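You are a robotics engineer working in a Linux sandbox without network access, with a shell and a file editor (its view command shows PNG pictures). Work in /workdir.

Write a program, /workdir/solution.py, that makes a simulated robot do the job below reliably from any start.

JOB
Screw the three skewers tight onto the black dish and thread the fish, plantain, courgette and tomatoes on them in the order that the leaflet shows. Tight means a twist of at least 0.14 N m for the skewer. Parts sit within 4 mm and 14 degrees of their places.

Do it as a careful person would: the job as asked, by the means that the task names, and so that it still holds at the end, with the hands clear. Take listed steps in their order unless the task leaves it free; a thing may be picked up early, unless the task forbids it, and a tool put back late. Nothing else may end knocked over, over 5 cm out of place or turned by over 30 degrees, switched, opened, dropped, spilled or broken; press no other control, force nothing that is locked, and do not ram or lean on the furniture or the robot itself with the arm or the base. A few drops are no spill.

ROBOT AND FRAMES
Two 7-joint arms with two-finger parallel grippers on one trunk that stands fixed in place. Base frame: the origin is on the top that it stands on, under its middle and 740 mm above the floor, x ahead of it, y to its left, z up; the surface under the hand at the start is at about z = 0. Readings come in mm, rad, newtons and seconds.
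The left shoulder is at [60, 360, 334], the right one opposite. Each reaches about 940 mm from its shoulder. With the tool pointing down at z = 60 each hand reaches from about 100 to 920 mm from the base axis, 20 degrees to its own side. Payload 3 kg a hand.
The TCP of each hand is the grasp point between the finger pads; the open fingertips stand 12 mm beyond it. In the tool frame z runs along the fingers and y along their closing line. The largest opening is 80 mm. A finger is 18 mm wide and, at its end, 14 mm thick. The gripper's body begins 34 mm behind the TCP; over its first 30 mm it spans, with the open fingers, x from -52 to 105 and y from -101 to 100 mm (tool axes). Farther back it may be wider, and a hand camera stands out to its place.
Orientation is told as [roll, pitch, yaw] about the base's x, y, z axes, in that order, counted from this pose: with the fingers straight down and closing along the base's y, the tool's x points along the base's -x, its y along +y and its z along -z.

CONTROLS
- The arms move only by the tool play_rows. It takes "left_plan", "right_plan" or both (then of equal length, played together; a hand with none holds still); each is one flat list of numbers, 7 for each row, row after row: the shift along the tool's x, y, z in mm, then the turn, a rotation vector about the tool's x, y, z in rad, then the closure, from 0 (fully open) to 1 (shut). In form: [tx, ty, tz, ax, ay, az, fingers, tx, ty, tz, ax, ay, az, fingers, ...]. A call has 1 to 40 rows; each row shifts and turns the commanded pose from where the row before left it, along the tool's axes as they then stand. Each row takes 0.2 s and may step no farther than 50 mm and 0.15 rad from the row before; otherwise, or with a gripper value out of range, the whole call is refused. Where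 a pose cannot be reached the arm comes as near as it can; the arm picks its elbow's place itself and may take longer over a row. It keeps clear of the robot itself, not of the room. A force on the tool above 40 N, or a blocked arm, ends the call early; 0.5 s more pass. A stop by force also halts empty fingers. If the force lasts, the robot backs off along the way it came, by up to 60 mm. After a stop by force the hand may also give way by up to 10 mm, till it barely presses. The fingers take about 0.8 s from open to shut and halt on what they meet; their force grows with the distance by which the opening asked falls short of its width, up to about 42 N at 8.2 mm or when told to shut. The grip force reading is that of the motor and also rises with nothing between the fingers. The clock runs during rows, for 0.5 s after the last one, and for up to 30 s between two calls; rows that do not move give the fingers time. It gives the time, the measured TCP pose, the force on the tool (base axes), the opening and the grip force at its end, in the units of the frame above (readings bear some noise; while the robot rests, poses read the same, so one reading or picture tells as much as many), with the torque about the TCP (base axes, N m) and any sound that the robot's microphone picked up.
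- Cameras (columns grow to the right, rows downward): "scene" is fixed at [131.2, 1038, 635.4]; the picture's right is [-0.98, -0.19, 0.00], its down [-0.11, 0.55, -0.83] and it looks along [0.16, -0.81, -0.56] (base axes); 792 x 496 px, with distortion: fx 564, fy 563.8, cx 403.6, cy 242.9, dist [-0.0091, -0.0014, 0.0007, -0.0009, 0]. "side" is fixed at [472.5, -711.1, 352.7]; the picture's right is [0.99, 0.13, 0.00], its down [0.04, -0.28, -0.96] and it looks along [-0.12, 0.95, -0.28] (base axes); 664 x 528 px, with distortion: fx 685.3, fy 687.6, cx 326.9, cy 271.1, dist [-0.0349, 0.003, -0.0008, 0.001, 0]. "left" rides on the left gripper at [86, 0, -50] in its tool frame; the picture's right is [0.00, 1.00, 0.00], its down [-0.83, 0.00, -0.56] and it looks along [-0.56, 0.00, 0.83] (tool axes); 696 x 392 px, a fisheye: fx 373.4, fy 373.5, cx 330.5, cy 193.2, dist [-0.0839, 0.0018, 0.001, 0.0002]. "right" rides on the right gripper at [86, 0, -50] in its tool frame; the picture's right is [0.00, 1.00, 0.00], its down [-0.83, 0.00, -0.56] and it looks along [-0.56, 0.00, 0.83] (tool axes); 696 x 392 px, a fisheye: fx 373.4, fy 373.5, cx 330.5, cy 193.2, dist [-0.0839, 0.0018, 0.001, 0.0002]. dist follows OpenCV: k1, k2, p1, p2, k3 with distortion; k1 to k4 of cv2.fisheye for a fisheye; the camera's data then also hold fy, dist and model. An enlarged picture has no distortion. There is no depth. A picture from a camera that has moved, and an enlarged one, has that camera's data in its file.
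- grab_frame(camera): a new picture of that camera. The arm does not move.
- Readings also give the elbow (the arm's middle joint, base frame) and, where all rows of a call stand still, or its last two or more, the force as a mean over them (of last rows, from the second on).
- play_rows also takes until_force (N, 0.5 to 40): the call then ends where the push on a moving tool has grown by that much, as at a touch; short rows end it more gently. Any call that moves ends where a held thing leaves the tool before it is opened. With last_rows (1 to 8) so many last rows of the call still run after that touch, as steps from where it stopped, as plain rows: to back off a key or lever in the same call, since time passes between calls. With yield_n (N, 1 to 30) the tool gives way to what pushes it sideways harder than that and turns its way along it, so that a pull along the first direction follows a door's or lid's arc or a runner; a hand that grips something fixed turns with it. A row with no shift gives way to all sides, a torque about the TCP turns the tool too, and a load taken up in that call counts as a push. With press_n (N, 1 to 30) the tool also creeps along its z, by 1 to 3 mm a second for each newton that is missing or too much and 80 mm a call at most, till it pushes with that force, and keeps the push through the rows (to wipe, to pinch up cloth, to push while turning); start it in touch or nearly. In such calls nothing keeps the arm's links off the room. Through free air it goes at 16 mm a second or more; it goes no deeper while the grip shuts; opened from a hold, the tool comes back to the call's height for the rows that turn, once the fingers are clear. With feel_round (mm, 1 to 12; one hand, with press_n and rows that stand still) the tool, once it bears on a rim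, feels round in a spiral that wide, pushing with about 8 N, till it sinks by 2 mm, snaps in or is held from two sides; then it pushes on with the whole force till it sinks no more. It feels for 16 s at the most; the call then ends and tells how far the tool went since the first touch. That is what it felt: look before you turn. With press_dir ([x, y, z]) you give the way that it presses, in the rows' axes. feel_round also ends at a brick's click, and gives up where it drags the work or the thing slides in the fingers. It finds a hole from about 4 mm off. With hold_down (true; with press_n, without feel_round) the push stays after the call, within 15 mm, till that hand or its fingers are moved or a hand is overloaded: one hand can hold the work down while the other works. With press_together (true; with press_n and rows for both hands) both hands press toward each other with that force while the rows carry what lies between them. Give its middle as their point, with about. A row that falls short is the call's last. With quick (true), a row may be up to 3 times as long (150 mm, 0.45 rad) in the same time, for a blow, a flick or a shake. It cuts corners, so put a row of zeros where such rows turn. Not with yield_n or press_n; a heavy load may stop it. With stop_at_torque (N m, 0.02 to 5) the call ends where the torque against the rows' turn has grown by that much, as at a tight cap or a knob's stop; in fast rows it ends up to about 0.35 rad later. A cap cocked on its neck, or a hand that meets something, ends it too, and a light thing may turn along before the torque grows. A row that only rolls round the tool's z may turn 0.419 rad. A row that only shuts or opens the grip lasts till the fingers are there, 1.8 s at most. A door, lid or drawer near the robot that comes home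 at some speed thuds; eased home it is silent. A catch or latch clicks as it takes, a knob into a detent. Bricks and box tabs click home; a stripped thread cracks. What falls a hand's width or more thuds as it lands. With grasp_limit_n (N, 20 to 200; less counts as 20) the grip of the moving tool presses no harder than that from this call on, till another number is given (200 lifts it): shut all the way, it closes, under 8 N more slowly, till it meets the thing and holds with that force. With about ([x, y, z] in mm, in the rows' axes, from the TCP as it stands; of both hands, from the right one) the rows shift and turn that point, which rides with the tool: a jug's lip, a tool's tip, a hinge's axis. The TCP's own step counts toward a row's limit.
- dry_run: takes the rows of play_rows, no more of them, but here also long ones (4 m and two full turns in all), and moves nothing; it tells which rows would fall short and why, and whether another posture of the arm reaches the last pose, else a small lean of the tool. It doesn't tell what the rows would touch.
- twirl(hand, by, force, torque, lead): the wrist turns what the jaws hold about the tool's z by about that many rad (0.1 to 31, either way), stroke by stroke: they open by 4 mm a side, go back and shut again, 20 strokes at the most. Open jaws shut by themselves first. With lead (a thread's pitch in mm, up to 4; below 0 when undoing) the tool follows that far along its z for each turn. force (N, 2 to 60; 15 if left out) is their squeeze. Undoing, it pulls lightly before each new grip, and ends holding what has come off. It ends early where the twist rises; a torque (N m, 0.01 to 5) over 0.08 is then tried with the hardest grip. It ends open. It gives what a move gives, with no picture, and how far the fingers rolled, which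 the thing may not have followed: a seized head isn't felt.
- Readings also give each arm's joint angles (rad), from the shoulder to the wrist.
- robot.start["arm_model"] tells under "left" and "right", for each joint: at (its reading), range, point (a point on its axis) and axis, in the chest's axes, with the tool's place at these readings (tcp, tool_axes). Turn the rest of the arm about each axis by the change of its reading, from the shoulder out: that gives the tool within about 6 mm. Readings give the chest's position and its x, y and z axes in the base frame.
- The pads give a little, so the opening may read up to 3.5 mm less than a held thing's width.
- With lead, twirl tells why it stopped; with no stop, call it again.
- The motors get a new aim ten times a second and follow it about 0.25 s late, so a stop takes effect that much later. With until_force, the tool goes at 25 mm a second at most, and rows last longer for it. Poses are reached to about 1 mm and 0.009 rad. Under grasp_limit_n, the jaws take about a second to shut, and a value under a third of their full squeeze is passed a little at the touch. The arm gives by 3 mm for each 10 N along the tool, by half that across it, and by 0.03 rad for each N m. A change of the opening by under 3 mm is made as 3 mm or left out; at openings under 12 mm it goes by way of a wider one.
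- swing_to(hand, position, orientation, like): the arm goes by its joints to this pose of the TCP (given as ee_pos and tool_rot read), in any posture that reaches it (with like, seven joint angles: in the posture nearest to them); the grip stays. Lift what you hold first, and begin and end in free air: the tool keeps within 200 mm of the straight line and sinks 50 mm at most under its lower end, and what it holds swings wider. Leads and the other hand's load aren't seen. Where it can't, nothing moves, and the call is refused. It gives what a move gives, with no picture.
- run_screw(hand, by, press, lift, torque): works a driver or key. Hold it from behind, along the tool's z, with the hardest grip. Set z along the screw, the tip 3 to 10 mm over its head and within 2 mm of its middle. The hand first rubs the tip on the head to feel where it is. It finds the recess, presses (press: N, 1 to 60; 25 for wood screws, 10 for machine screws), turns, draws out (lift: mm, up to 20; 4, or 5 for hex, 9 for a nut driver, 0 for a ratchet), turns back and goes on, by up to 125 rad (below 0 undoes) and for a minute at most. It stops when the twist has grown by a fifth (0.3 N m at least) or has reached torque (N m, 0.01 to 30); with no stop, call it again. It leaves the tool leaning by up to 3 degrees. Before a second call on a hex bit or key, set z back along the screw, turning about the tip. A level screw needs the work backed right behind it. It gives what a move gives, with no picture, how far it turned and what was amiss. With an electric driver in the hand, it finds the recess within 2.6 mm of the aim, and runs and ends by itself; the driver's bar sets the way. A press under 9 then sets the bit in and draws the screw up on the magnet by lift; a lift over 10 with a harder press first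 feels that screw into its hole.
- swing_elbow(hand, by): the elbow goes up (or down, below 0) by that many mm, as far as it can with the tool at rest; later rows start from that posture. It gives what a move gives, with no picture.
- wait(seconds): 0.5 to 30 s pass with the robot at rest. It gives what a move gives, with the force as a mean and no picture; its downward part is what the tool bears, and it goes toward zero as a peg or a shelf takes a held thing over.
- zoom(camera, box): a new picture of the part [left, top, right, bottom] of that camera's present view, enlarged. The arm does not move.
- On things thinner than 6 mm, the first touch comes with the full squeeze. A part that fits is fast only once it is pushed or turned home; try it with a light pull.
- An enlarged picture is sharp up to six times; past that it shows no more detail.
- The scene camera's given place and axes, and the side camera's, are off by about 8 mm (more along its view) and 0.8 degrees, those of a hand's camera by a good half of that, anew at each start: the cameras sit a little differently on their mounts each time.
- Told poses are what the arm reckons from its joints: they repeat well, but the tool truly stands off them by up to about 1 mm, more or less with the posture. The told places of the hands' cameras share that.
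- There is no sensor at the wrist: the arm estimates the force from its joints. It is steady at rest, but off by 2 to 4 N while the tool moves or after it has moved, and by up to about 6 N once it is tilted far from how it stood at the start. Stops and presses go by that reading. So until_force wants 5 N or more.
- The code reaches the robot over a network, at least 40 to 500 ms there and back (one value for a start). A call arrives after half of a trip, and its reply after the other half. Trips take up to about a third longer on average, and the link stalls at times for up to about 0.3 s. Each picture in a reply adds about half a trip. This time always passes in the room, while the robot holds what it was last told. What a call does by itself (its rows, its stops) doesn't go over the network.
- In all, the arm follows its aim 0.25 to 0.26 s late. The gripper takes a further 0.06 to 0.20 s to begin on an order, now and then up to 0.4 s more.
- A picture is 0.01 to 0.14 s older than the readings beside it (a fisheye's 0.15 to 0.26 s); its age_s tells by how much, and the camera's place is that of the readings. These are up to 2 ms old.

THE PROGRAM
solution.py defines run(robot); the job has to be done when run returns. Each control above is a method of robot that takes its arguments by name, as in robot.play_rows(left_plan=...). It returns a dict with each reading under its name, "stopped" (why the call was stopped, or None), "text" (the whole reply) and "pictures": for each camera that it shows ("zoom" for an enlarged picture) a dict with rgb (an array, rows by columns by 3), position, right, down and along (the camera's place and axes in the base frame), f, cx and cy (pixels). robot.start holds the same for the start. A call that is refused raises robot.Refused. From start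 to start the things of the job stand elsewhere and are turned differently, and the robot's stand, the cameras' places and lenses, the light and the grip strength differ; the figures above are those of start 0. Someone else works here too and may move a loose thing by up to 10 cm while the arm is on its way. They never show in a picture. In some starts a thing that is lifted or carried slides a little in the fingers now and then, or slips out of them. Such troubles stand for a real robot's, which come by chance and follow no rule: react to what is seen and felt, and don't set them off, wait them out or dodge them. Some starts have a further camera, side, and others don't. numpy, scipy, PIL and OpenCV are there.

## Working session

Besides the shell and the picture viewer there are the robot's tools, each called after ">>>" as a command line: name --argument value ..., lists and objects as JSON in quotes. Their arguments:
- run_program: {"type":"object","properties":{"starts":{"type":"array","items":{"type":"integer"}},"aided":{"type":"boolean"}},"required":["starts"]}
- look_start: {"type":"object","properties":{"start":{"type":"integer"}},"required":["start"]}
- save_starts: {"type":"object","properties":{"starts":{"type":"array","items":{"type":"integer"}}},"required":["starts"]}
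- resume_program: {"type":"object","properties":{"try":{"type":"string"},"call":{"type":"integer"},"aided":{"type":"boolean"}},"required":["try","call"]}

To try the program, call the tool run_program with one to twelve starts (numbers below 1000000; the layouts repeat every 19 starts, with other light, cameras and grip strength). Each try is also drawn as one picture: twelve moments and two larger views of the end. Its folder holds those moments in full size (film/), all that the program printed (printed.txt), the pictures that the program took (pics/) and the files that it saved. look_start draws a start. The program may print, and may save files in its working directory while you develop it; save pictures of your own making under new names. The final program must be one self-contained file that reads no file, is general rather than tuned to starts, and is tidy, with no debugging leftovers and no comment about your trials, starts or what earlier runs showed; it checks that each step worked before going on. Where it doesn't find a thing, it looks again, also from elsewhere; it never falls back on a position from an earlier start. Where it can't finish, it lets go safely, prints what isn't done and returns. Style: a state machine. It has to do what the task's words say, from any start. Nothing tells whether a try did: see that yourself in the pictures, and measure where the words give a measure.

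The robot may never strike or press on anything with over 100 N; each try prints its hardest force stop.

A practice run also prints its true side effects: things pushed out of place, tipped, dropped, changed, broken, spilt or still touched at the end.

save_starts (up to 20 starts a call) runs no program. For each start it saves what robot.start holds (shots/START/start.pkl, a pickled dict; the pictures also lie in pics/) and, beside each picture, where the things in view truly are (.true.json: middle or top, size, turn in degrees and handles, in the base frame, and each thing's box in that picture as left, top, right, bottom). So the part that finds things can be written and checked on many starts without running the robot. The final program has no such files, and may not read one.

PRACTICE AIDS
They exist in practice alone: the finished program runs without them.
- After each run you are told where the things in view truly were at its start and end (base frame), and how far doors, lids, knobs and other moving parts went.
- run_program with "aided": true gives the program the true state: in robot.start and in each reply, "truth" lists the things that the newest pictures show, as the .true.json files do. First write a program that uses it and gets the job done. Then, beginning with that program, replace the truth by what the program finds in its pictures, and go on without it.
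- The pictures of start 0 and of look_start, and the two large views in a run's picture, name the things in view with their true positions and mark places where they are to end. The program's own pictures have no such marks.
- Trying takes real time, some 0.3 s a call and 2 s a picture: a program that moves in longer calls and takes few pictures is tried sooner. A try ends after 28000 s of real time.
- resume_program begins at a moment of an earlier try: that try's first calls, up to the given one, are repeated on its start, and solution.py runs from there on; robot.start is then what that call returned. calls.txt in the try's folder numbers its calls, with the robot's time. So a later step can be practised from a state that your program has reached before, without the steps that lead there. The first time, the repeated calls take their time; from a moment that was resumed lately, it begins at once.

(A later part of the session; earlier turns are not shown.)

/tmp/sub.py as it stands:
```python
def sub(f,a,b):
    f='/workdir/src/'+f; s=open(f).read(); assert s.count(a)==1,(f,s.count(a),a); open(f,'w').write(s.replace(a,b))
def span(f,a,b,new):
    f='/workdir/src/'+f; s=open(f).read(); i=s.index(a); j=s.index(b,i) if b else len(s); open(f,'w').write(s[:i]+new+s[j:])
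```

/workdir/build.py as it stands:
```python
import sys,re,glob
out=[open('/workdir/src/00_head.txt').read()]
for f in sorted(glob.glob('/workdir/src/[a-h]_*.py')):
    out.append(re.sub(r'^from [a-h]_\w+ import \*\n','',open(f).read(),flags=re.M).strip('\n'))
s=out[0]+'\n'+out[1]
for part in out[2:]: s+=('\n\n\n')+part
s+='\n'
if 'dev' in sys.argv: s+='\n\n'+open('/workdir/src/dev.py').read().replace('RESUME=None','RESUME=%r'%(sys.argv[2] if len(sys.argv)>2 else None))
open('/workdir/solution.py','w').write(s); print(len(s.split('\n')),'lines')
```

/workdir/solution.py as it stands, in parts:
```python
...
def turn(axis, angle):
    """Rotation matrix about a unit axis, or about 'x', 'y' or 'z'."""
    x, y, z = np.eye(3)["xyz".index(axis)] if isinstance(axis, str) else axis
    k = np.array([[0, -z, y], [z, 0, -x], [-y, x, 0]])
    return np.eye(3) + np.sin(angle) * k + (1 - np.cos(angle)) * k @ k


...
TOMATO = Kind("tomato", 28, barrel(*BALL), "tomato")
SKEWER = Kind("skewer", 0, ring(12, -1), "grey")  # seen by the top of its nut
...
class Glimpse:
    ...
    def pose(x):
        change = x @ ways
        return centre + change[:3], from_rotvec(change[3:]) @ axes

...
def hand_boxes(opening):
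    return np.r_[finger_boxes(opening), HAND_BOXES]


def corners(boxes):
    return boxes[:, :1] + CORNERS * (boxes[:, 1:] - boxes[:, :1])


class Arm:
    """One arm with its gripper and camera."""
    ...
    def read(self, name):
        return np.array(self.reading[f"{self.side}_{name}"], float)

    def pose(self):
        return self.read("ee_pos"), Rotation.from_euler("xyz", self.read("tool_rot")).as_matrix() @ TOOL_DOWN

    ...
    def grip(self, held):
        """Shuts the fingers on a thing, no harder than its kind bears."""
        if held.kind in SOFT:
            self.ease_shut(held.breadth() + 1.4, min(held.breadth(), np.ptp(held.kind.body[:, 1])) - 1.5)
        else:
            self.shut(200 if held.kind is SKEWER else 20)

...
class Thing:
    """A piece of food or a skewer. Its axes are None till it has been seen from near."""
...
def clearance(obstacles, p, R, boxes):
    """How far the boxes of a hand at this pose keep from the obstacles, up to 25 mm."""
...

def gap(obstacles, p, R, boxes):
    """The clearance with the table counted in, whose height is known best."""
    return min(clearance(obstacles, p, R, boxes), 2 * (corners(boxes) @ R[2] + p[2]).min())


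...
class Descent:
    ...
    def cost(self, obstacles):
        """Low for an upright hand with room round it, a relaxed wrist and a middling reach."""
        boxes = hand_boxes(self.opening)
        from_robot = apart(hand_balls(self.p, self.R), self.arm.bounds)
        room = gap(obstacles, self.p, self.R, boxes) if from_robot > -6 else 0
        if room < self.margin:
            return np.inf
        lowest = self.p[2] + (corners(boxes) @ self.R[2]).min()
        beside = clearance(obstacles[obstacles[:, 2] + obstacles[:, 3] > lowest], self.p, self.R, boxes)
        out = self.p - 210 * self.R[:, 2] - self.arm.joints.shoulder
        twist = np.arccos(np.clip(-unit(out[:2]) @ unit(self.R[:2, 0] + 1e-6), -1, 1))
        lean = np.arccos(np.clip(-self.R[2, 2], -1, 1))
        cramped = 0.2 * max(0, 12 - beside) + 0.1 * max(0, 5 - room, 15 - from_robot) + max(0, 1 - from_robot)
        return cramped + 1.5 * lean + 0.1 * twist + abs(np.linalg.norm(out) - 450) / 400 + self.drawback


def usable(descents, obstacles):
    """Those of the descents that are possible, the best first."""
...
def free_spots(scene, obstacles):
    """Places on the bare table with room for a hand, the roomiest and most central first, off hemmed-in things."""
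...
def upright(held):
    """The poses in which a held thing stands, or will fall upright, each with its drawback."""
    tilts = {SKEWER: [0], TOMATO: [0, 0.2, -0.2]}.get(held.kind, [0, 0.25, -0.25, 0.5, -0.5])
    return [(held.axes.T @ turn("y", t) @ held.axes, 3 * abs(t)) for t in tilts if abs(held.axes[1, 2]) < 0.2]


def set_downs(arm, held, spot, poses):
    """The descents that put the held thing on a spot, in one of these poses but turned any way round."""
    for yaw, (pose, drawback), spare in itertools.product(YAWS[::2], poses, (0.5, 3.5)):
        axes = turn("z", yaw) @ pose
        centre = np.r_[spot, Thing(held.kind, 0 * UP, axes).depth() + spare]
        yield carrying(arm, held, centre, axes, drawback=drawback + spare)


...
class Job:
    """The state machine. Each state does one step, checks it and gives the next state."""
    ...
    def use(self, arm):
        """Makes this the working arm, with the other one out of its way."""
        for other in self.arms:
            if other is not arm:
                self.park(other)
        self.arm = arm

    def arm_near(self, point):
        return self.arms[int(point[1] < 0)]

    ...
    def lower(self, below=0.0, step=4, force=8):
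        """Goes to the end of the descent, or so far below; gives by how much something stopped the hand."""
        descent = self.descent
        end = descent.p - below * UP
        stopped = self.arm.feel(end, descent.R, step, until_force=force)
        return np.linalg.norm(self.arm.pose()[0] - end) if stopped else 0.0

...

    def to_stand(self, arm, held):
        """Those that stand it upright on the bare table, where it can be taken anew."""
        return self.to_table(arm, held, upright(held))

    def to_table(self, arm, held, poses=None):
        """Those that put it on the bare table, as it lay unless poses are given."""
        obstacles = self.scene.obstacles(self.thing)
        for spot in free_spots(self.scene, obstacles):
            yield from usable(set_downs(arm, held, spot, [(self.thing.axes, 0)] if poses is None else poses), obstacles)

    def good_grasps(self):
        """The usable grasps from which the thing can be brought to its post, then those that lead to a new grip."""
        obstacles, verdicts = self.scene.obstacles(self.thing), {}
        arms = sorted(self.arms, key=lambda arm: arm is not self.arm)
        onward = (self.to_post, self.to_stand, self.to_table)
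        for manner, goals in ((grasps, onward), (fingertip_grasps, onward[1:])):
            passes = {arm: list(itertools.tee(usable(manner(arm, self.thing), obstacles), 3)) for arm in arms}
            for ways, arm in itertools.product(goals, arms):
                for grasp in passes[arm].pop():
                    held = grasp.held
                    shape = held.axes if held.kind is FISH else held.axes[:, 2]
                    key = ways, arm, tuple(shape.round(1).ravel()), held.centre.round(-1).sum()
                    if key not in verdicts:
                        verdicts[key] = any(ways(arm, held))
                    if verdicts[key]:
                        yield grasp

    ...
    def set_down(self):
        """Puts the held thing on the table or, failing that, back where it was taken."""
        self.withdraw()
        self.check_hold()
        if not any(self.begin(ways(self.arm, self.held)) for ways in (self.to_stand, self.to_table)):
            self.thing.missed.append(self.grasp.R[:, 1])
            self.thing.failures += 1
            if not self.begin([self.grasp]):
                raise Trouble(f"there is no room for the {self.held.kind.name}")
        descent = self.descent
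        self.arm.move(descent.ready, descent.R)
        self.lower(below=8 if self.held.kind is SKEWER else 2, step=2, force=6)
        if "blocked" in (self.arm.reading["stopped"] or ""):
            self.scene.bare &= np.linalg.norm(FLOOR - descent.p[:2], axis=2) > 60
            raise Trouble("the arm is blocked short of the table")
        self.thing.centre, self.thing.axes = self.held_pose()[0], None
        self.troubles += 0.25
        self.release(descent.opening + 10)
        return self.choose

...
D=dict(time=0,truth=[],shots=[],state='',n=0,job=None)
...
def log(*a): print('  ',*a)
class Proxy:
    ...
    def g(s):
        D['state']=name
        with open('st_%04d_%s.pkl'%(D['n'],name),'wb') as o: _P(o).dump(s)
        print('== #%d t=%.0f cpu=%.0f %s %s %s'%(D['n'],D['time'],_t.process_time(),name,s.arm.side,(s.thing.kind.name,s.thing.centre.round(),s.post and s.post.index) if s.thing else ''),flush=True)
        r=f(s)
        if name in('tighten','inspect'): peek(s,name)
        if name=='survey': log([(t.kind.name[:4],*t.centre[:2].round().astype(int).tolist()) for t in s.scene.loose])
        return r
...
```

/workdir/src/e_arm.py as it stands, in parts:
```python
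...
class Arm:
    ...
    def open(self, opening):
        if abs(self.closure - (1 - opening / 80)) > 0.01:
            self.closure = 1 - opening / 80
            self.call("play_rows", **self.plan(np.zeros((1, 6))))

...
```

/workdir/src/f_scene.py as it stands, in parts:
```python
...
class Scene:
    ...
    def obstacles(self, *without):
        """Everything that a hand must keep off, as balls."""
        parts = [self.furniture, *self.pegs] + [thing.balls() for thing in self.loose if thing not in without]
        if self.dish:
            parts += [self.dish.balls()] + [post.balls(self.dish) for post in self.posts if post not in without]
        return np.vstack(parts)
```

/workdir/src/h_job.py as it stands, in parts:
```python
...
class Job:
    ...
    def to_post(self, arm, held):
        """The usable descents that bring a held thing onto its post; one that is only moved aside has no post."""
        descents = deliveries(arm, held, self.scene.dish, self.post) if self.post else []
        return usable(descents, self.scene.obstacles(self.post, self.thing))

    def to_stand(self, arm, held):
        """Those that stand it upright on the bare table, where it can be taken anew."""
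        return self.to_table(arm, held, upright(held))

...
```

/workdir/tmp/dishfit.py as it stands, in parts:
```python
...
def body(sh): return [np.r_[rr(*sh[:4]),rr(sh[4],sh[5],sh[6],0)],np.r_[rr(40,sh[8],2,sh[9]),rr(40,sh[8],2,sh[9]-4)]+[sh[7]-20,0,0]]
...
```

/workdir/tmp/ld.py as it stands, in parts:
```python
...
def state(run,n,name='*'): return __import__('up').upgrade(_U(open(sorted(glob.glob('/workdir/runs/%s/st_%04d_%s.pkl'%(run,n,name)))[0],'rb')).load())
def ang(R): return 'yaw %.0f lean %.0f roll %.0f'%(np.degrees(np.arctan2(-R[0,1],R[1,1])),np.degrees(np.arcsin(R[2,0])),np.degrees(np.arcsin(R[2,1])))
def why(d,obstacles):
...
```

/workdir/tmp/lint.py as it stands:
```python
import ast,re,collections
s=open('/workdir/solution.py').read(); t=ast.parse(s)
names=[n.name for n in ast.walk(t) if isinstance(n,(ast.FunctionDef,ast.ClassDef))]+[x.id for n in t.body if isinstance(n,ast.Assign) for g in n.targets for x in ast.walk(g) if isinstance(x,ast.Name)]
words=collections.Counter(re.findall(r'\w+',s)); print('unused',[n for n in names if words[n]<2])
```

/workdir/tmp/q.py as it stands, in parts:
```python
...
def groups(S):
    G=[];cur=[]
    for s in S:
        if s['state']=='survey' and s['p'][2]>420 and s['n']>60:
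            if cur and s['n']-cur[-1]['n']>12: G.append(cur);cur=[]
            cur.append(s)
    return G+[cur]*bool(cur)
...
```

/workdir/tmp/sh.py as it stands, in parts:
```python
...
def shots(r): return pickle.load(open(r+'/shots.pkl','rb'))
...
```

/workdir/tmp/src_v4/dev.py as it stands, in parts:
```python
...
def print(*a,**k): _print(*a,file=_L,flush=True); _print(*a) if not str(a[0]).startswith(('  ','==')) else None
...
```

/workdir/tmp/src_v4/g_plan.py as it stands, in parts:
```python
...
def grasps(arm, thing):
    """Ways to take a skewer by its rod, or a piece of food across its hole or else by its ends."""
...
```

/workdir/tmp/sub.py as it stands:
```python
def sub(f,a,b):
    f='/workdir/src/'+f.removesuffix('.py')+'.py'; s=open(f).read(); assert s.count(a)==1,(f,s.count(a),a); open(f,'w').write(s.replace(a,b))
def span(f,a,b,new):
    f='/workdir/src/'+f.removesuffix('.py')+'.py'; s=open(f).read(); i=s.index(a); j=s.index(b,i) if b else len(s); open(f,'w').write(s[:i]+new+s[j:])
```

View /workdir/tmp/a.png

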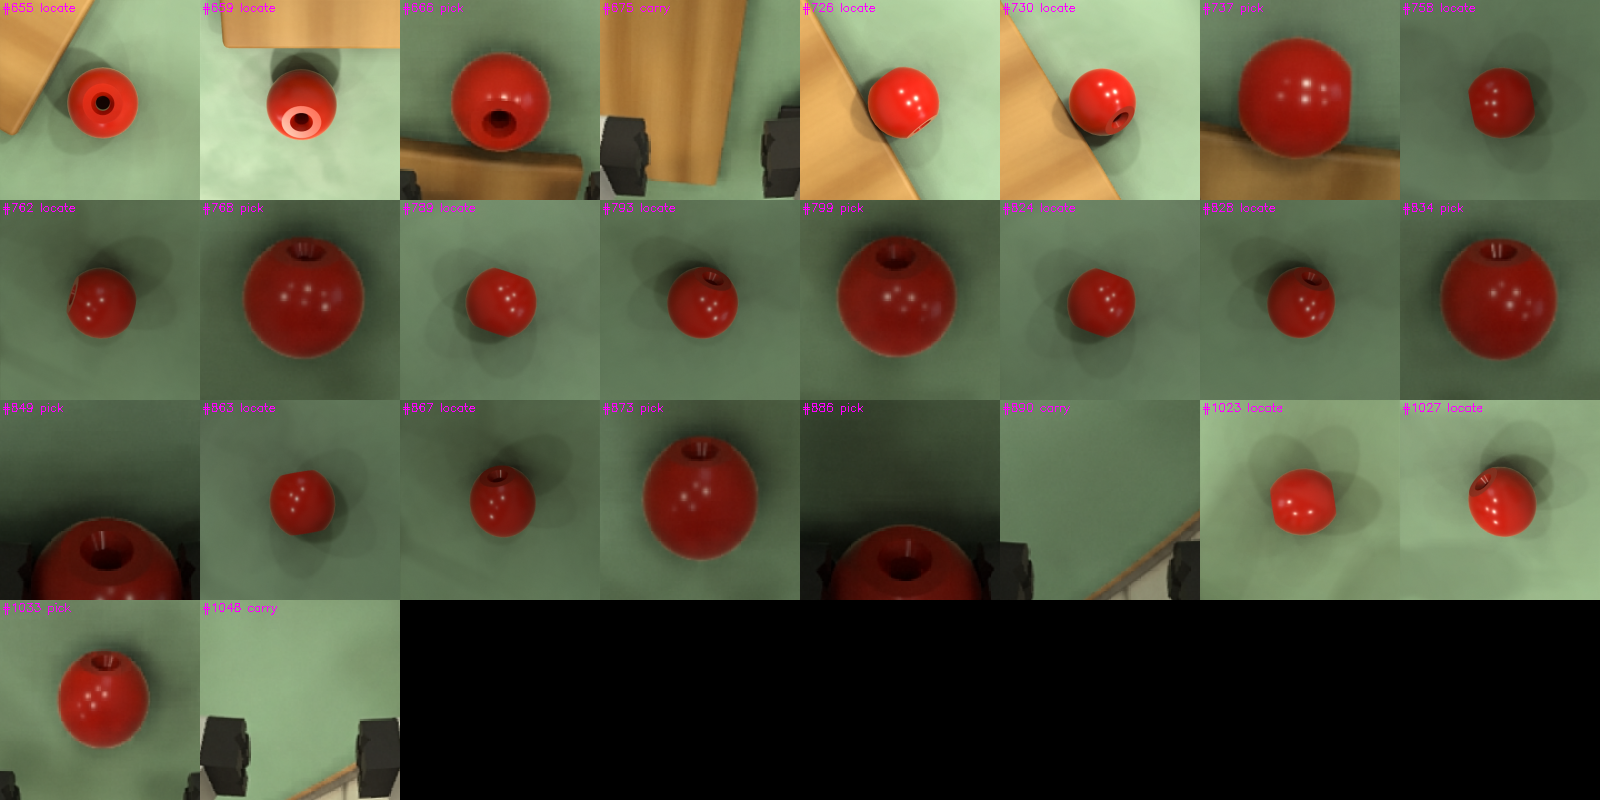

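```bash
cd /workdir/tmp; export OMP_NUM_THREADS=1; cat > q8.py <<'E'
from ld import *
S=shots('/workdir/runs/080_start1004'); last=None
for s in S:
    if s['n']>650 and s['kind']=='tomato' and s['state']=='pick':
        T=[t for t in s['truth'] if 'tomato' in t['name'] and t['centre'][2]<30]
        if T: print(s['n'],{k:v for k,v in T[0].items() if k not in('name','box','handles')})
j=state('080_start1004',762,'pick'); O=j.scene.obstacles(j.thing); print(j.thing.centre,j.thing.axes[:,2])
import collections
for arm in j.arms:
    for d in grasps(arm,j.thing):
        if abs(d.held.centre[2]/max(1e-9,np.linalg.norm(d.held.centre)))<2 and 1.9<np.linalg.norm(d.held.centre)<2.1 and abs(d.held.axes[1,2])<0.2 and abs(d.R[2,1])<0.15:
            w=why(d,O); print(arm.side,ang(d.R),d.held.axes[:,2].round(2),w,(any(j.to_post(arm,d.held)),any(j.to_stand(arm,d.held))) if w=='OK' else '')
E
python q8.py 2>&1 | cut -c1-200 | awk 'NR<=3 || NR>17'
```

```text
666 {'centre': [207.0, -205.0, 14.0], 'size': [34.0, 34.0, 28.0], 'yaw': 111.0, 'tilt': 0, 'foot_top_z': [0.0, 28.0]}
737 {'centre': [219.0, -234.0, 16.0], 'size': [34.0, 34.0, 28.0], 'yaw': -152.0, 'tilt': 99, 'foot_top_z': [-8.0, 40.0]}
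768 {'centre': [525.0, -1.0, 16.0], 'size': [34.0, 34.0, 28.0], 'yaw': 101.0, 'tilt': 90, 'foot_top_z': [-6.0, 38.0]}
1434 {'centre': [524.0, -4.0, 14.0], 'size': [34.0, 34.0, 28.0], 'yaw': 129.0, 'tilt': 116, 'foot_top_z': [-12.0, 40.0]}
1504 {'centre': [495.0, 68.0, 14.0], 'size': [34.0, 34.0, 28.0], 'yaw': -100.0, 'tilt': 90, 'foot_top_z': [-8.0, 37.0]}
1576 {'centre': [495.0, 69.0, 14.0], 'size': [34.0, 34.0, 28.0], 'yaw': -99.0, 'tilt': 90, 'foot_top_z': [-8.0, 37.0]}
1589 {'centre': [495.0, 69.0, 14.0], 'size': [34.0, 34.0, 28.0], 'yaw': -99.0, 'tilt': 90, 'foot_top_z': [-8.0, 37.0]}
1648 {'centre': [495.0, 69.0, 14.0], 'size': [34.0, 34.0, 28.0], 'yaw': -99.0, 'tilt': 90, 'foot_top_z': [-8.0, 37.0]}
[525.46  -1.13  15.69] [0.97 0.24 0.08]
left yaw -167 lean -11 roll 5 [ 0.97 -0.   -0.26] end 2 box 2 [ 60. 360.   0.  66.] 
left yaw -167 lean 1 roll 5 [ 1.   -0.   -0.05] arm gap 
left yaw 13 lean 55 roll -5 [-0.5   0.   -0.87] end -60 box 9 [1000724.       0.       0. 1000000.] 
left yaw 13 lean 40 roll -5 [-0.71  0.   -0.71] end -22 box 9 [1000724.       0.       0. 1000000.] 
left yaw 13 lean 25 roll -5 [-0.87  0.   -0.5 ] end -1 box 0 [ 60. 360.   0.  66.] 
left yaw 13 lean 11 roll -5 [-0.97  0.   -0.26] end 2 box 0 [ 60. 360.   0.  66.] 
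left yaw -167 lean 49 roll 5 [-0.71  0.   -0.71] end -14 box 9 [375.  17.  68.  14.] 
left yaw -167 lean 34 roll 5 [-0.87  0.   -0.5 ] end -2 box 9 [375.  17. 132.   2.] 
left yaw -167 lean 19 roll 5 [-0.97  0.   -0.26] end 0 box 2 [ 60. 360.   0.  66.] 
left yaw 13 lean -7 roll -5 [ 1.   -0.   -0.05] arm gap 
right yaw -167 lean -11 roll 5 [ 0.97 -0.   -0.26] end 2 box 2 [ 60. 360.   0.  66.] 
right yaw -167 lean 1 roll 5 [ 1.   -0.   -0.05] arm gap 
right yaw 13 lean 55 roll -5 [-0.5   0.   -0.87] end -60 box 9 [1000724.       0.       0. 1000000.] 
right yaw 13 lean 40 roll -5 [-0.71  0.   -0.71] end -22 box 9 [1000724.       0.       0. 1000000.] 
right yaw 13 lean 25 roll -5 [-0.87  0.   -0.5 ] end -1 box 0 [ 60. 360.   0.  66.] 
right yaw 13 lean 11 roll -5 [-0.97  0.   -0.26] end 2 box 0 [ 60. 360.   0.  66.] 
right yaw -167 lean 49 roll 5 [-0.71  0.   -0.71] end -14 box 9 [375.  17.  68.  14.] 
right yaw -167 lean 34 roll 5 [-0.87  0.   -0.5 ] end -2 box 9 [375.  17. 132.   2.] 
right yaw -167 lean 19 roll 5 [-0.97  0.   -0.26] end 0 box 2 [ 60. 360.   0.  66.] 
right yaw 13 lean -7 roll -5 [ 1.   -0.   -0.05] arm gap 
```

```bash
cd /workdir/tmp; export OMP_NUM_THREADS=1; cat > p2.py <<'E'
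from sub import *
sub('g_plan','''    tilts = {SKEWER: [0], TOMATO: [0, 0.2, -0.2]}.get(held.kind, [0, 0.25, -0.25, 0.5, -0.5])
''','''    tilts = np.array([0, 1, -1, 2, -2]) * (0.2 if held.kind is TOMATO else 0.25) if held.kind is not SKEWER else [0]
''')
sub('e_arm','np.ptp(held.kind.body[:, 1])) - 1.5)','np.ptp(held.kind.body[:, 1])) - 2.5)')
span('h_job','    def to_stand(self','    def good_grasps','''    def to_table(self, arm, held, poses):
        """Those that put it on the bare table in one of these poses."""
        obstacles = self.scene.obstacles(self.thing)
        for spot in free_spots(self.scene, obstacles):
            yield from usable(set_downs(arm, held, spot, poses), obstacles)

    def to_stand(self, arm, held):
        """Those that stand it upright, so that it can be taken anew."""
        return self.to_table(arm, held, upright(held))

    def to_room(self, arm, held):
        """Those that put it down as it lay, but with room for a hand that leans enough to stand it up."""
        obstacles = self.scene.obstacles(self.thing)
        for descent in self.to_table(arm, held, [(self.thing.axes, 0)]):
            laid = Thing(held.kind, descent.p + descent.R @ held.centre, descent.R @ held.axes)
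            if any(usable((grasp for grasp in grasps(arm, laid) if grasp.held.axes[2, 2] < -0.68), obstacles)):
                yield descent

''')
sub('h_job','onward = (self.to_post, self.to_stand, self.to_table)','onward = (self.to_post, self.to_stand, self.to_room)')
sub('h_job','for ways in (self.to_stand, self.to_table)):','for ways in (self.to_stand, self.to_room)):')
E
python p2.py; cat x.sh; cat > e_tom.py <<'E'

import random as _random
_rng=_random.Random(_t.time_ns()); E=dict(n=0,lay=False)
_call=Arm.call
def _c(s,control,**k):
    r=_call(s,control,**k)
    if len(k.get(s.side+'_plan',[]))==14 and k.get('grasp_limit_n')==200: E.setdefault('steps',[]).append('%.1f/%.1f'%(s.read('opening'),s.read('gripper_force')))
    return r
Arm.call=_c
_e2=Arm.ease_shut
def _e3(s,*a):
    E['steps']=[]; _e2(s,*a); j=D['job']; D['robot'].grab_frame(camera='scene'); p,R=s.pose()
    T=[t for t in D['truth'] if 'tomato' in t['name'] and np.linalg.norm(t['centre']-p)<25]
    log('STEPS',T and (T[0]['tilt'],((T[0]['centre']-p)@R).round(1)),'axis',j.descent.held.axes[:,2].round(2),' '.join(E['steps']))
Arm.ease_shut=_e3
def _choose(s):
    T=[t for t in s.scene.loose if t.kind is TOMATO]; T.sort(key=lambda t:t.centre[1])
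    if E['n']>=9: return s.finish
    s.post=None; s.lifted=False; s.troubles=0
    if s.thing not in T or E.get('next'): s.thing=T[E['n']%len(T)]; E['next']=False
    s.use(s.arm_near(s.thing.centre)); return s.locate
_choose.__name__='choose'; Job.choose=_choose
_gg=Job.good_grasps; _ts=Job.to_stand; _pk=Job.pick
def _pick(s):
    up=s.thing.axes[2,2]>0.97
    if up and E['lay']: E['lay']=False; E['n']+=1; E['next']=True; log('UPRIGHT again'); return s.choose
    E['laying']=up; return _pk(s)
_pick.__name__='pick'; Job.pick=_pick
def _good(s):
    if not E['laying']: return _gg(s)
    O=s.scene.obstacles(s.thing)
    return itertools.chain((g for arm in sorted(s.arms,key=lambda a:a is not s.arm) for g in usable((g for g in grasps(arm,s.thing) if g.R[2,0]>0.8),O)),_gg(s))
Job.good_grasps=_good
def _to_stand(s,arm,held):
    if not E['laying'] or held.axes[0,2]<0.8: return _ts(s,arm,held)
    E['lay']=True; return s.to_table(arm,held,[(held.axes.T@turn('y',t)@held.axes,-abs(t)*3) for t in (1.4,-1.4,1.33,-1.33,1.25,-1.25)])
Job.to_stand=_to_stand
E
cd ..; python build.py dev; cat tmp/e_tom.py >> solution.py; python -m py_compile solution.py
```

```text
#!/bin/bash
cd /workdir; f=$(ls /workdir/runs/$1/st_$(printf %04d $2)_*.pkl | tail -1); echo $f; python build.py dev $f; [ -n "$3" ] && cat $3 >> solution.py; true
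2237 lines
```

>>> run_program --starts '[1092,1020]' --aided true

```text
start 1092: the program ran to its end; ended at 23713 s after 14040 calls; force stops 1, the hardest at 40 N; side effects: grill tomato0 broken; picture: runs/081_start1092/film.png
truly, at the start (base frame, mm): skewer dish middle [306.0, 3.0, 15.0], turned -83.0 degrees; plantain slice middle [266.0, 293.0, 23.0], turned 100.0 degrees; fish chunk middle [257.0, 420.0, 19.0], turned -37.0 degrees; courgette slice middle [183.0, -84.0, 9.0], turned -11.0 degrees; cherry tomato middle [443.0, 1.0, 14.0], turned -127.0 degrees; courgette slice middle [507.0, -379.0, 9.0], turned -89.0 degrees; cherry tomato middle [294.0, -276.0, 26.0], turned 167.0 degrees; plantain slice middle [431.0, 443.0, 18.0], turned -26.0 degrees; fish chunk middle [440.0, 267.0, 25.0], turned 147.0 degrees; fish chunk middle [432.0, 193.0, 13.0], turned 49.0 degrees; courgette slice middle [224.0, -263.0, 9.0], turned 76.0 degrees; cherry tomato middle [322.0, -429.0, 14.0], turned 82.0 degrees; plantain slice middle [202.0, 229.0, 11.0], turned 23.0 degrees; skewer middle [295.0, -326.0, 85.0], turned -90.0 degrees; skewer middle [370.0, -326.0, 85.0], turned -90.0 degrees; skewer middle [445.0, -326.0, 85.0], turned -90.0 degrees
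truly, at the end (base frame, mm): skewer dish middle [306.0, 3.0, 15.0], turned -83.0 degrees; plantain slice middle [266.0, 293.0, 23.0], turned 100.0 degrees; fish chunk middle [257.0, 420.0, 19.0], turned -37.0 degrees; courgette slice middle [183.0, -84.0, 9.0], turned -11.0 degrees; cherry tomato middle [440.0, 104.0, 14.0], turned 94.0 degrees; courgette slice middle [507.0, -379.0, 9.0], turned -89.0 degrees; cherry tomato middle [457.0, -78.0, 14.0], turned -83.0 degrees; plantain slice middle [431.0, 443.0, 18.0], turned -26.0 degrees; fish chunk middle [440.0, 267.0, 25.0], turned 147.0 degrees; fish chunk middle [432.0, 193.0, 13.0], turned 49.0 degrees; courgette slice middle [224.0, -263.0, 9.0], turned 76.0 degrees; cherry tomato middle [507.0, 48.0, 14.0], turned -126.0 degrees; plantain slice middle [202.0, 229.0, 11.0], turned 23.0 degrees; skewer middle [295.0, -326.0, 85.0], turned -90.0 degrees; skewer middle [370.0, -326.0, 85.0], turned -90.0 degrees; skewer middle [445.0, -326.0, 85.0], turned -90.0 degrees
pick: stopped in row 1 (right hand): the held thing left the tool; the commanded pose is now the measured one
carry: the tomato has slipped out of the fingers
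carry: the tomato has slipped out of the fingers
carry: the tomato has slipped out of the fingers
Not done: skewer 1 is not screwed tight.
Not done: skewer 1 lacks plantain, fish, courgette, tomato.
Not done: skewer 2 is not screwed tight.
Not done: skewer 2 lacks courgette, tomato, plantain, fish.
Not done: skewer 3 is not screwed tight.
Not done: skewer 3 lacks fish, courgette, tomato, plantain.

start 1020: the program ran to its end; ended at 20315 s after 11217 calls; force stops 0; side effects: grill tomato0 broken; picture: runs/081_start1020/film.png
truly, at the start (base frame, mm): skewer dish middle [335.0, 188.0, 15.0], turned -90.0 degrees; plantain slice middle [222.0, 345.0, 11.0], turned -75.0 degrees; fish chunk middle [225.0, 266.0, 13.0], turned 64.0 degrees; courgette slice middle [371.0, -35.0, 21.0], turned 136.0 degrees; cherry tomato middle [524.0, 79.0, 14.0], turned 117.0 degrees; courgette slice middle [361.0, -207.0, 9.0], turned 90.0 degrees; cherry tomato middle [190.0, -21.0, 14.0], turned -114.0 degrees; plantain slice middle [187.0, 417.0, 11.0], turned 112.0 degrees; fish chunk middle [422.0, 353.0, 18.0], turned -168.0 degrees; fish chunk middle [494.0, 502.0, 19.0], turned 7.0 degrees; courgette slice middle [448.0, 285.0, 9.0], turned 139.0 degrees; cherry tomato middle [185.0, -165.0, 14.0], turned 173.0 degrees; plantain slice middle [203.0, 567.0, 11.0], turned 116.0 degrees; skewer middle [280.0, -145.0, 85.0], turned -90.0 degrees; skewer middle [355.0, -145.0, 85.0], turned -90.0 degrees; skewer middle [430.0, -145.0, 85.0], turned -90.0 degrees
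truly, at the end (base frame, mm): skewer dish middle [335.0, 188.0, 15.0], turned -90.0 degrees; plantain slice middle [222.0, 345.0, 11.0], turned -75.0 degrees; fish chunk middle [225.0, 266.0, 13.0], turned 64.0 degrees; courgette slice middle [371.0, -35.0, 21.0], turned 136.0 degrees; cherry tomato middle [485.0, 150.0, 14.0], turned -147.0 degrees; courgette slice middle [361.0, -207.0, 9.0], turned 90.0 degrees; cherry tomato middle [440.0, -254.0, 14.0], turned 83.0 degrees; plantain slice middle [187.0, 417.0, 11.0], turned 112.0 degrees; fish chunk middle [422.0, 353.0, 18.0], turned -168.0 degrees; fish chunk middle [494.0, 502.0, 19.0], turned 7.0 degrees; courgette slice middle [448.0, 285.0, 9.0], turned 139.0 degrees; cherry tomato middle [546.0, 0.0, 14.0], turned 101.0 degrees; plantain slice middle [203.0, 567.0, 11.0], turned 116.0 degrees; skewer middle [280.0, -145.0, 85.0], turned -90.0 degrees; skewer middle [355.0, -145.0, 85.0], turned -90.0 degrees; skewer middle [430.0, -145.0, 85.0], turned -90.0 degrees
pick: stopped in row 1 (left hand): the held thing left the tool; the commanded pose is now the measured one
pick: stopped in row 1 (left hand): the held thing left the tool; the commanded pose is now the measured one
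pick: stopped in row 1 (left hand): the held thing left the tool; the commanded pose is now the measured one
Not done: skewer 1 is not screwed tight.
Not done: skewer 1 lacks plantain, fish, courgette, tomato.
Not done: skewer 2 is not screwed tight.
Not done: skewer 2 lacks courgette, tomato, plantain, fish.
Not done: skewer 3 is not screwed tight.
Not done: skewer 3 lacks fish, courgette, tomato, plantain.
```

```bash
cd /workdir; for r in runs/081*; do echo $r $(grep -c STEPS $r/log.txt) $(grep -c UPRIGHT $r/log.txt); du -sh $r; grep "STEPS\|UPRIGHT" $r/log.txt | head -14 | sed 's/array//g' | cut -c1-210; done; grep -n "passed its limit" -B6 runs/081_start1092/log.txt | cut -c1-230 | head -20
```

```text
runs/081_start1020 377 9
2.6G	runs/081_start1020
   STEPS (0, ([-1.2, -0.1,  4. ])) axis [ 0.5  -0.   -0.87] 33.3/1.3
   STEPS (0, ([-0.8,  0.8,  1.8])) axis [ 0. -0. -1.] 32.9/0.2 32.9/0.1 32.6/1.8
   STEPS (0, ([0.1, 0.2, 2. ])) axis [-0. -0. -1.] 33.3/1.4
   STEPS (0, ([0.6, 0.5, 1.8])) axis [ 0. -0. -1.] 33.3/0.3 31.4/4.4
   STEPS (0, ([-0.4,  0.4,  2. ])) axis [ 0. -0. -1.] 33.7/0.1 32.9/1.7
   STEPS (0, ([-0.8,  0.9,  1.7])) axis [ 0.  0. -1.] 32.6/0.0 32.6/0.0 32.6/0.1 32.2/0.7 32.2/0.0 31.8/1.9
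   STEPS (0, ([-0.9,  0.7,  1.4])) axis [ 0.  0. -1.] 33.3/1.8
   STEPS (0, ([-1. ,  0.2,  1.9])) axis [ 0. -0. -1.] 33.3/0.9 32.9/1.3
   STEPS (0, ([0.5, 0.6, 1.7])) axis [ 0. -0. -1.] 32.9/0.5 32.9/0.0 32.6/1.0 31.4/6.1
   STEPS (0, ([-0.2,  0.6,  2.3])) axis [-0.  0. -1.] 32.9/0.1 32.9/0.4 32.6/1.6
   STEPS (0, ([-0.4,  0.6,  1.5])) axis [-0.  0. -1.] 33.7/0.0 32.6/0.0 32.2/0.0 32.2/0.2 32.2/0.0 31.4/2.0
   STEPS (0, ([0.2, 0. , 1.9])) axis [ 0. -0. -1.] 32.9/0.0 32.9/0.1 31.8/0.0 31.8/0.0 31.8/0.0 31.4/2.0
   STEPS (0, ([-1.2,  0.5,  2. ])) axis [-0.  0. -1.] 32.9/0.0 32.9/0.0 31.8/0.0 31.8/0.0 31.8/0.0 31.4/1.6
   STEPS (0, ([0.1, 0.6, 1.8])) axis [-0.  0. -1.] 32.9/0.0 32.9/0.0 32.2/0.1 32.2/0.0 32.2/0.0 31.4/2.0
runs/081_start1092 439 9
3.3G	runs/081_start1092
   STEPS (0, ([-2.7,  0.5,  3.1])) axis [ 0.82  0.   -0.57] 33.3/0.7 32.9/2.0
   STEPS (62, ([0.9, 0.4, 3.9])) axis [ 0.91  0.   -0.42] 33.0/0.1 33.0/0.0 32.2/0.5 32.3/0.7 31.9/2.0
   UPRIGHT again
   STEPS (0, ([ 0.1, -0.3,  1.9])) axis [-0. -0. -1.] 33.2/2.4
   STEPS (0, ([ 0.2, -0.5,  1.6])) axis [ 0.  0. -1.] 33.2/1.6
   STEPS (0, ([1.1, 0. , 1.9])) axis [-0.  0. -1.] 33.5/1.8
   STEPS (0, ([0.4, 0. , 2.1])) axis [-0. -0. -1.] 33.5/1.2 33.0/1.7
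   STEPS (0, ([0.4, 0.3, 1.7])) axis [-0.  0. -1.] 33.5/1.8
   STEPS (0, ([1.2, 0.4, 1.8])) axis [-0. -0. -1.] 33.0/0.0 33.0/0.0 32.1/0.1 32.1/0.0 32.1/0.1 31.5/1.6
   STEPS (0, ([ 1.5, -0.9,  2.2])) axis [-0.  0. -1.] 33.5/1.7
   STEPS (0, ([ 0.6, -0.4,  1.9])) axis [ 0.  0. -1.] 33.3/1.2 32.8/2.0
   STEPS (0, ([ 0.5, -0.1,  1.9])) axis [ 0.  0. -1.] 33.0/0.8 33.0/0.5 32.5/1.5
   STEPS (0, ([1.4, 0.1, 2. ])) axis [-0. -0. -1.] 33.0/0.1 33.0/0.1 32.5/1.6
   STEPS (0, ([ 1.5, -0.4,  2. ])) axis [ 0. -0. -1.] 33.5/1.7
6084-   eased 6 33.1 31.33 31.4 1.4
6085-   STEPS (62, array([-0.6, -0.3,  1. ])) axis [ 0.91  0.   -0.42] 33.0/0.2 33.0/0.0 32.1/0.0 32.1/0.0 32.1/0.1 31.4/1.4
6086-== #13759 t=23257 cpu=3658 carry right ('tomato', array([462., -80.,  16.]), None)
6087-   no descent
6088-== #13759 t=23257 cpu=3658 set_down right ('tomato', array([462., -80.,  16.]), None)
6089-   descent right [464. -80.  17.] yaw 165 lean 42 roll 0 (array([-0.2,  0. , -0.2]), array([ 0.91,  0.  , -0.42]))
6090:   #13763 play_rows {'until_force': 6} [465.2, -80.5, 15.1] F [-0.1, 3.6, 3.4] Tz -0.45 op 31.2 1.2 stopped in row 24 (right hand): the force on the tool passed its limit at 40 N (the readings are from after th 
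```

```bash
cd /workdir/tmp; cat > q9.py <<'E'
import glob,re,collections,numpy as np
G=[]
for f in sorted(glob.glob('/workdir/runs/081*/log.txt')):
    for l in open(f):
        m=re.match(r"== #(\d+)",l)
        if m: n=m[1]
        if l.startswith('   descent'): d=re.search(r'lean (-?\d+) roll (-?\d+)',l).groups()
        if 'STEPS' in l:
            m=re.match(r'   STEPS \((\d+), array\(\[(.*?)\]\)\) axis \[(.*?)\] (.*)',l)
            if not m: continue
            st=[tuple(map(float,x.split('/'))) for x in m[4].split()]
            G.append(dict(run=f[23:-8],n=n,tilt=int(m[1]),off=m[2],axis=m[3],st=st,F=max(s[1] for s in st),d=d))
        if 'UPRIGHT' in l: G.append(dict(run=f[23:-8],n=n,up=1))
up=[g for g in G if 'tilt' in g and g['tilt'] in(0,180)]
print(len(up),'upright maxF',np.percentile([g['F'] for g in up],[5,25,50,75,90,95,99,100]),'>7:',sum(g['F']>7 for g in up),'>9',sum(g['F']>9 for g in up))
for run in('1020','1092'):
    w=[(int(g['n']),g['st'][-1][0]) for g in up if g['run']==run]
    print(run,[(a[0][0],round(float(np.percentile([x[1] for x in a],90)),1),min(x[1] for x in a)) for a in (w[i:i+40] for i in range(0,len(w),40))])
for g in G:
    if 'up' in g: print('    up',g['run'],g['n'])
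    elif g['tilt'] not in(0,180) or g['F']>7.5: print(g['run'],g['n'],g['tilt'],g['d'],'[%s]'%g['off'].replace(' ',''),' '.join('%.1f/%.1f'%s for s in g['st'][-5:]),len(g['st']))
E
python q9.py | cut -c1-200
```

```text
797 upright maxF [ 1.3   1.5   1.8   2.    3.04  5.3   6.1  13.7 ] >7: 2 >9 1
1020 [(72, 33.3, 31.1), (1262, 33.3, 30.0), (2419, 33.7, 30.7), (3594, 33.3, 31.1), (4780, 33.7, 31.1), (5928, 33.7, 30.0), (7087, 33.3, 30.0), (8276, 33.7, 30.7), (9429, 33.3, 30.0), (10632, 33.0, 30
1092 [(75, 33.5, 30.9), (1294, 33.5, 31.1), (2416, 33.5, 29.3), (3702, 32.6, 30.1), (4954, 33.5, 29.8), (6166, 32.8, 29.1), (7581, 33.2, 29.3), (8846, 31.4, 29.1), (10250, 33.5, 28.6), (11468, 32.1, 2
1020 10586 62 ('11', '4') [-0.1,0.3,4.1] 32.9/0.1 32.9/0.1 32.2/0.8 32.2/0.8 31.8/1.4 5
    up 1020 10610
1020 10664 62 ('1', '7') [-0.1,-0.3,2.9] 32.9/0.8 32.9/0.4 32.6/1.1 31.4/4.5 4
    up 1020 10687
1020 10740 62 ('6', '-2') [0.4,-0.,2.3] 32.9/0.0 31.8/0.0 31.8/0.0 31.8/0.0 31.4/1.3 6
    up 1020 10763
1020 10813 90 ('-15', '-4') [1.2,-0.5,1.6] 32.9/0.0 32.2/0.1 32.2/0.5 32.2/0.1 31.4/1.6 6
    up 1020 10836
1020 10883 62 ('35', '1') [-3.5,-0.,4.4] 31.8/0.0 31.8/0.1 31.8/0.1 31.1/0.7 30.0/5.1 8
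    up 1020 10908
1020 10959 62 ('3', '-1') [0.,-0.4,2.3] 31.8/0.1 31.8/0.0 31.1/0.9 31.4/0.3 30.7/1.4 8
    up 1020 10984
1020 11031 62 ('2', '2') [-0.2,-0.2,1.4] 31.8/0.2 31.8/0.0 31.8/0.0 31.4/1.2 30.3/5.1 7
    up 1020 11055
1020 11099 62 ('20', '-4') [-2.1,0.1,3.7] 32.9/0.1 32.9/0.1 32.9/0.1 32.6/0.2 31.8/1.4 5
    up 1020 11125
1020 11178 62 ('2', '-6') [-0.8,0.1,3.8] 30.3/0.1 30.3/0.1 30.3/0.2 29.6/0.5 28.1/5.4 12
    up 1020 11207
1092 105 62 ('2', '5') [0.9,0.4,3.9] 33.0/0.1 33.0/0.0 32.2/0.5 32.3/0.7 31.9/2.0 5
    up 1092 129
1092 2813 62 ('7', '0') [0.9,-0.,1.] 32.1/0.0 32.1/0.2 31.4/0.9 31.5/0.3 30.1/5.9 8
    up 1092 2838
1092 3260 62 ('1', '4') [0.5,0.4,2.7] 33.0/0.1 32.1/0.1 32.1/0.1 32.1/0.0 31.4/1.3 6
    up 1092 3283
1092 3330 62 ('-4', '2') [0.1,0.,3.] 32.5/0.0 32.3/0.0 32.5/0.0 31.6/0.7 30.5/5.1 6
    up 1092 3353
1092 6127 0 ('-0', '0') [-0.5,-0.1,1.7] 31.4/0.0 30.2/0.2 30.2/0.1 30.2/0.1 29.8/1.8 13
1092 8329 90 ('-16', '-6') [1.9,0.2,5.1] 33.0/0.0 33.0/0.0 32.3/1.0 32.3/0.8 32.1/1.9 5
    up 1092 8351
1092 13664 64 ('-4', '-1') [2.4,-0.,-0.2] 30.9/0.1 30.0/0.0 30.0/0.0 30.0/0.0 29.4/1.9 12
    up 1092 13693
1092 13743 62 ('3', '-2') [-0.6,-0.3,1.] 33.0/0.0 32.1/0.0 32.1/0.0 32.1/0.1 31.4/1.4 6
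    up 1092 13766
1092 13841 63 ('-1', '3') [-0.3,-0.5,1.5] 32.8/0.0 32.8/0.0 32.8/0.0 31.9/1.3 4
    up 1092 13862
1092 13950 64 ('-6', '-1') [1.7,-0.4,0.4] 30.9/0.1 30.0/0.1 30.0/0.1 30.0/0.1 29.3/1.3 12
1092 14004 116 ('-7', '-1') [1.4,0.6,2.4] 32.1/0.1 30.9/0.3 31.1/0.1 31.1/0.1 30.4/1.7 9
    up 1092 14030
```

```bash
cd /workdir/tmp; export OMP_NUM_THREADS=1; rm -rf /workdir/runs/081*/st_* /workdir/runs/081*/shots.pkl /workdir/runs/081*/pics; cat > p3.py <<'E'
from sub import *
sub('e_arm','np.ptp(held.kind.body[:, 1])) - 2.5)','np.ptp(held.kind.body[:, 1])) - 3)')
sub('g_plan','''def gap(obstacles, p, R, boxes):
    """The clearance with the table counted in, whose height is known best."""
    return min(clearance(obstacles, p, R, boxes), 2 * (corners(boxes) @ R[2] + p[2]).min())
''','''def lowest(p, R, boxes):
    return (corners(boxes) @ R[2]).min() + p[2]


def gap(obstacles, p, R, boxes):
    """The clearance with the table counted in, whose height is known best."""
    return min(clearance(obstacles, p, R, boxes), 2 * lowest(p, R, boxes))
''')
sub('g_plan','''        lowest = self.p[2] + (corners(boxes) @ self.R[2]).min()
        beside = clearance(obstacles[obstacles[:, 2] + obstacles[:, 3] > lowest], self.p, self.R, boxes)
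''','''        high = obstacles[:, 2] + obstacles[:, 3] > lowest(self.p, self.R, boxes)
        beside = clearance(obstacles[high], self.p, self.R, boxes)
''')
sub('h_job','''        self.lower(below=8 if self.held.kind is SKEWER else 2, step=2, force=6)
''','''        headroom = lowest(descent.p, descent.R, hand_boxes(descent.opening)) - 1.5
        self.lower(below=min(headroom, 8 if self.held.kind is SKEWER else 2), step=2, force=6)
''')
sub('g_plan','''    tilts = np.array([0, 1, -1, 2, -2]) * (0.2 if held.kind is TOMATO else 0.25) if held.kind is not SKEWER else [0]
''','''    tilts = {SKEWER: [0], TOMATO: [0, 0.2, -0.2, 0.4, -0.4]}.get(held.kind, [0, 0.25, -0.25, 0.5, -0.5])
''')
E
python p3.py; cd ..; python build.py; python -m py_compile solution.py; awk 'length>120' solution.py | wc -l; python tmp/lint.py; cp solution.py tmp/clean_v5.py; rm -rf tmp/src_v5; cp -r src tmp/src_v5
```

```text
2110 lines
0
unused []
```

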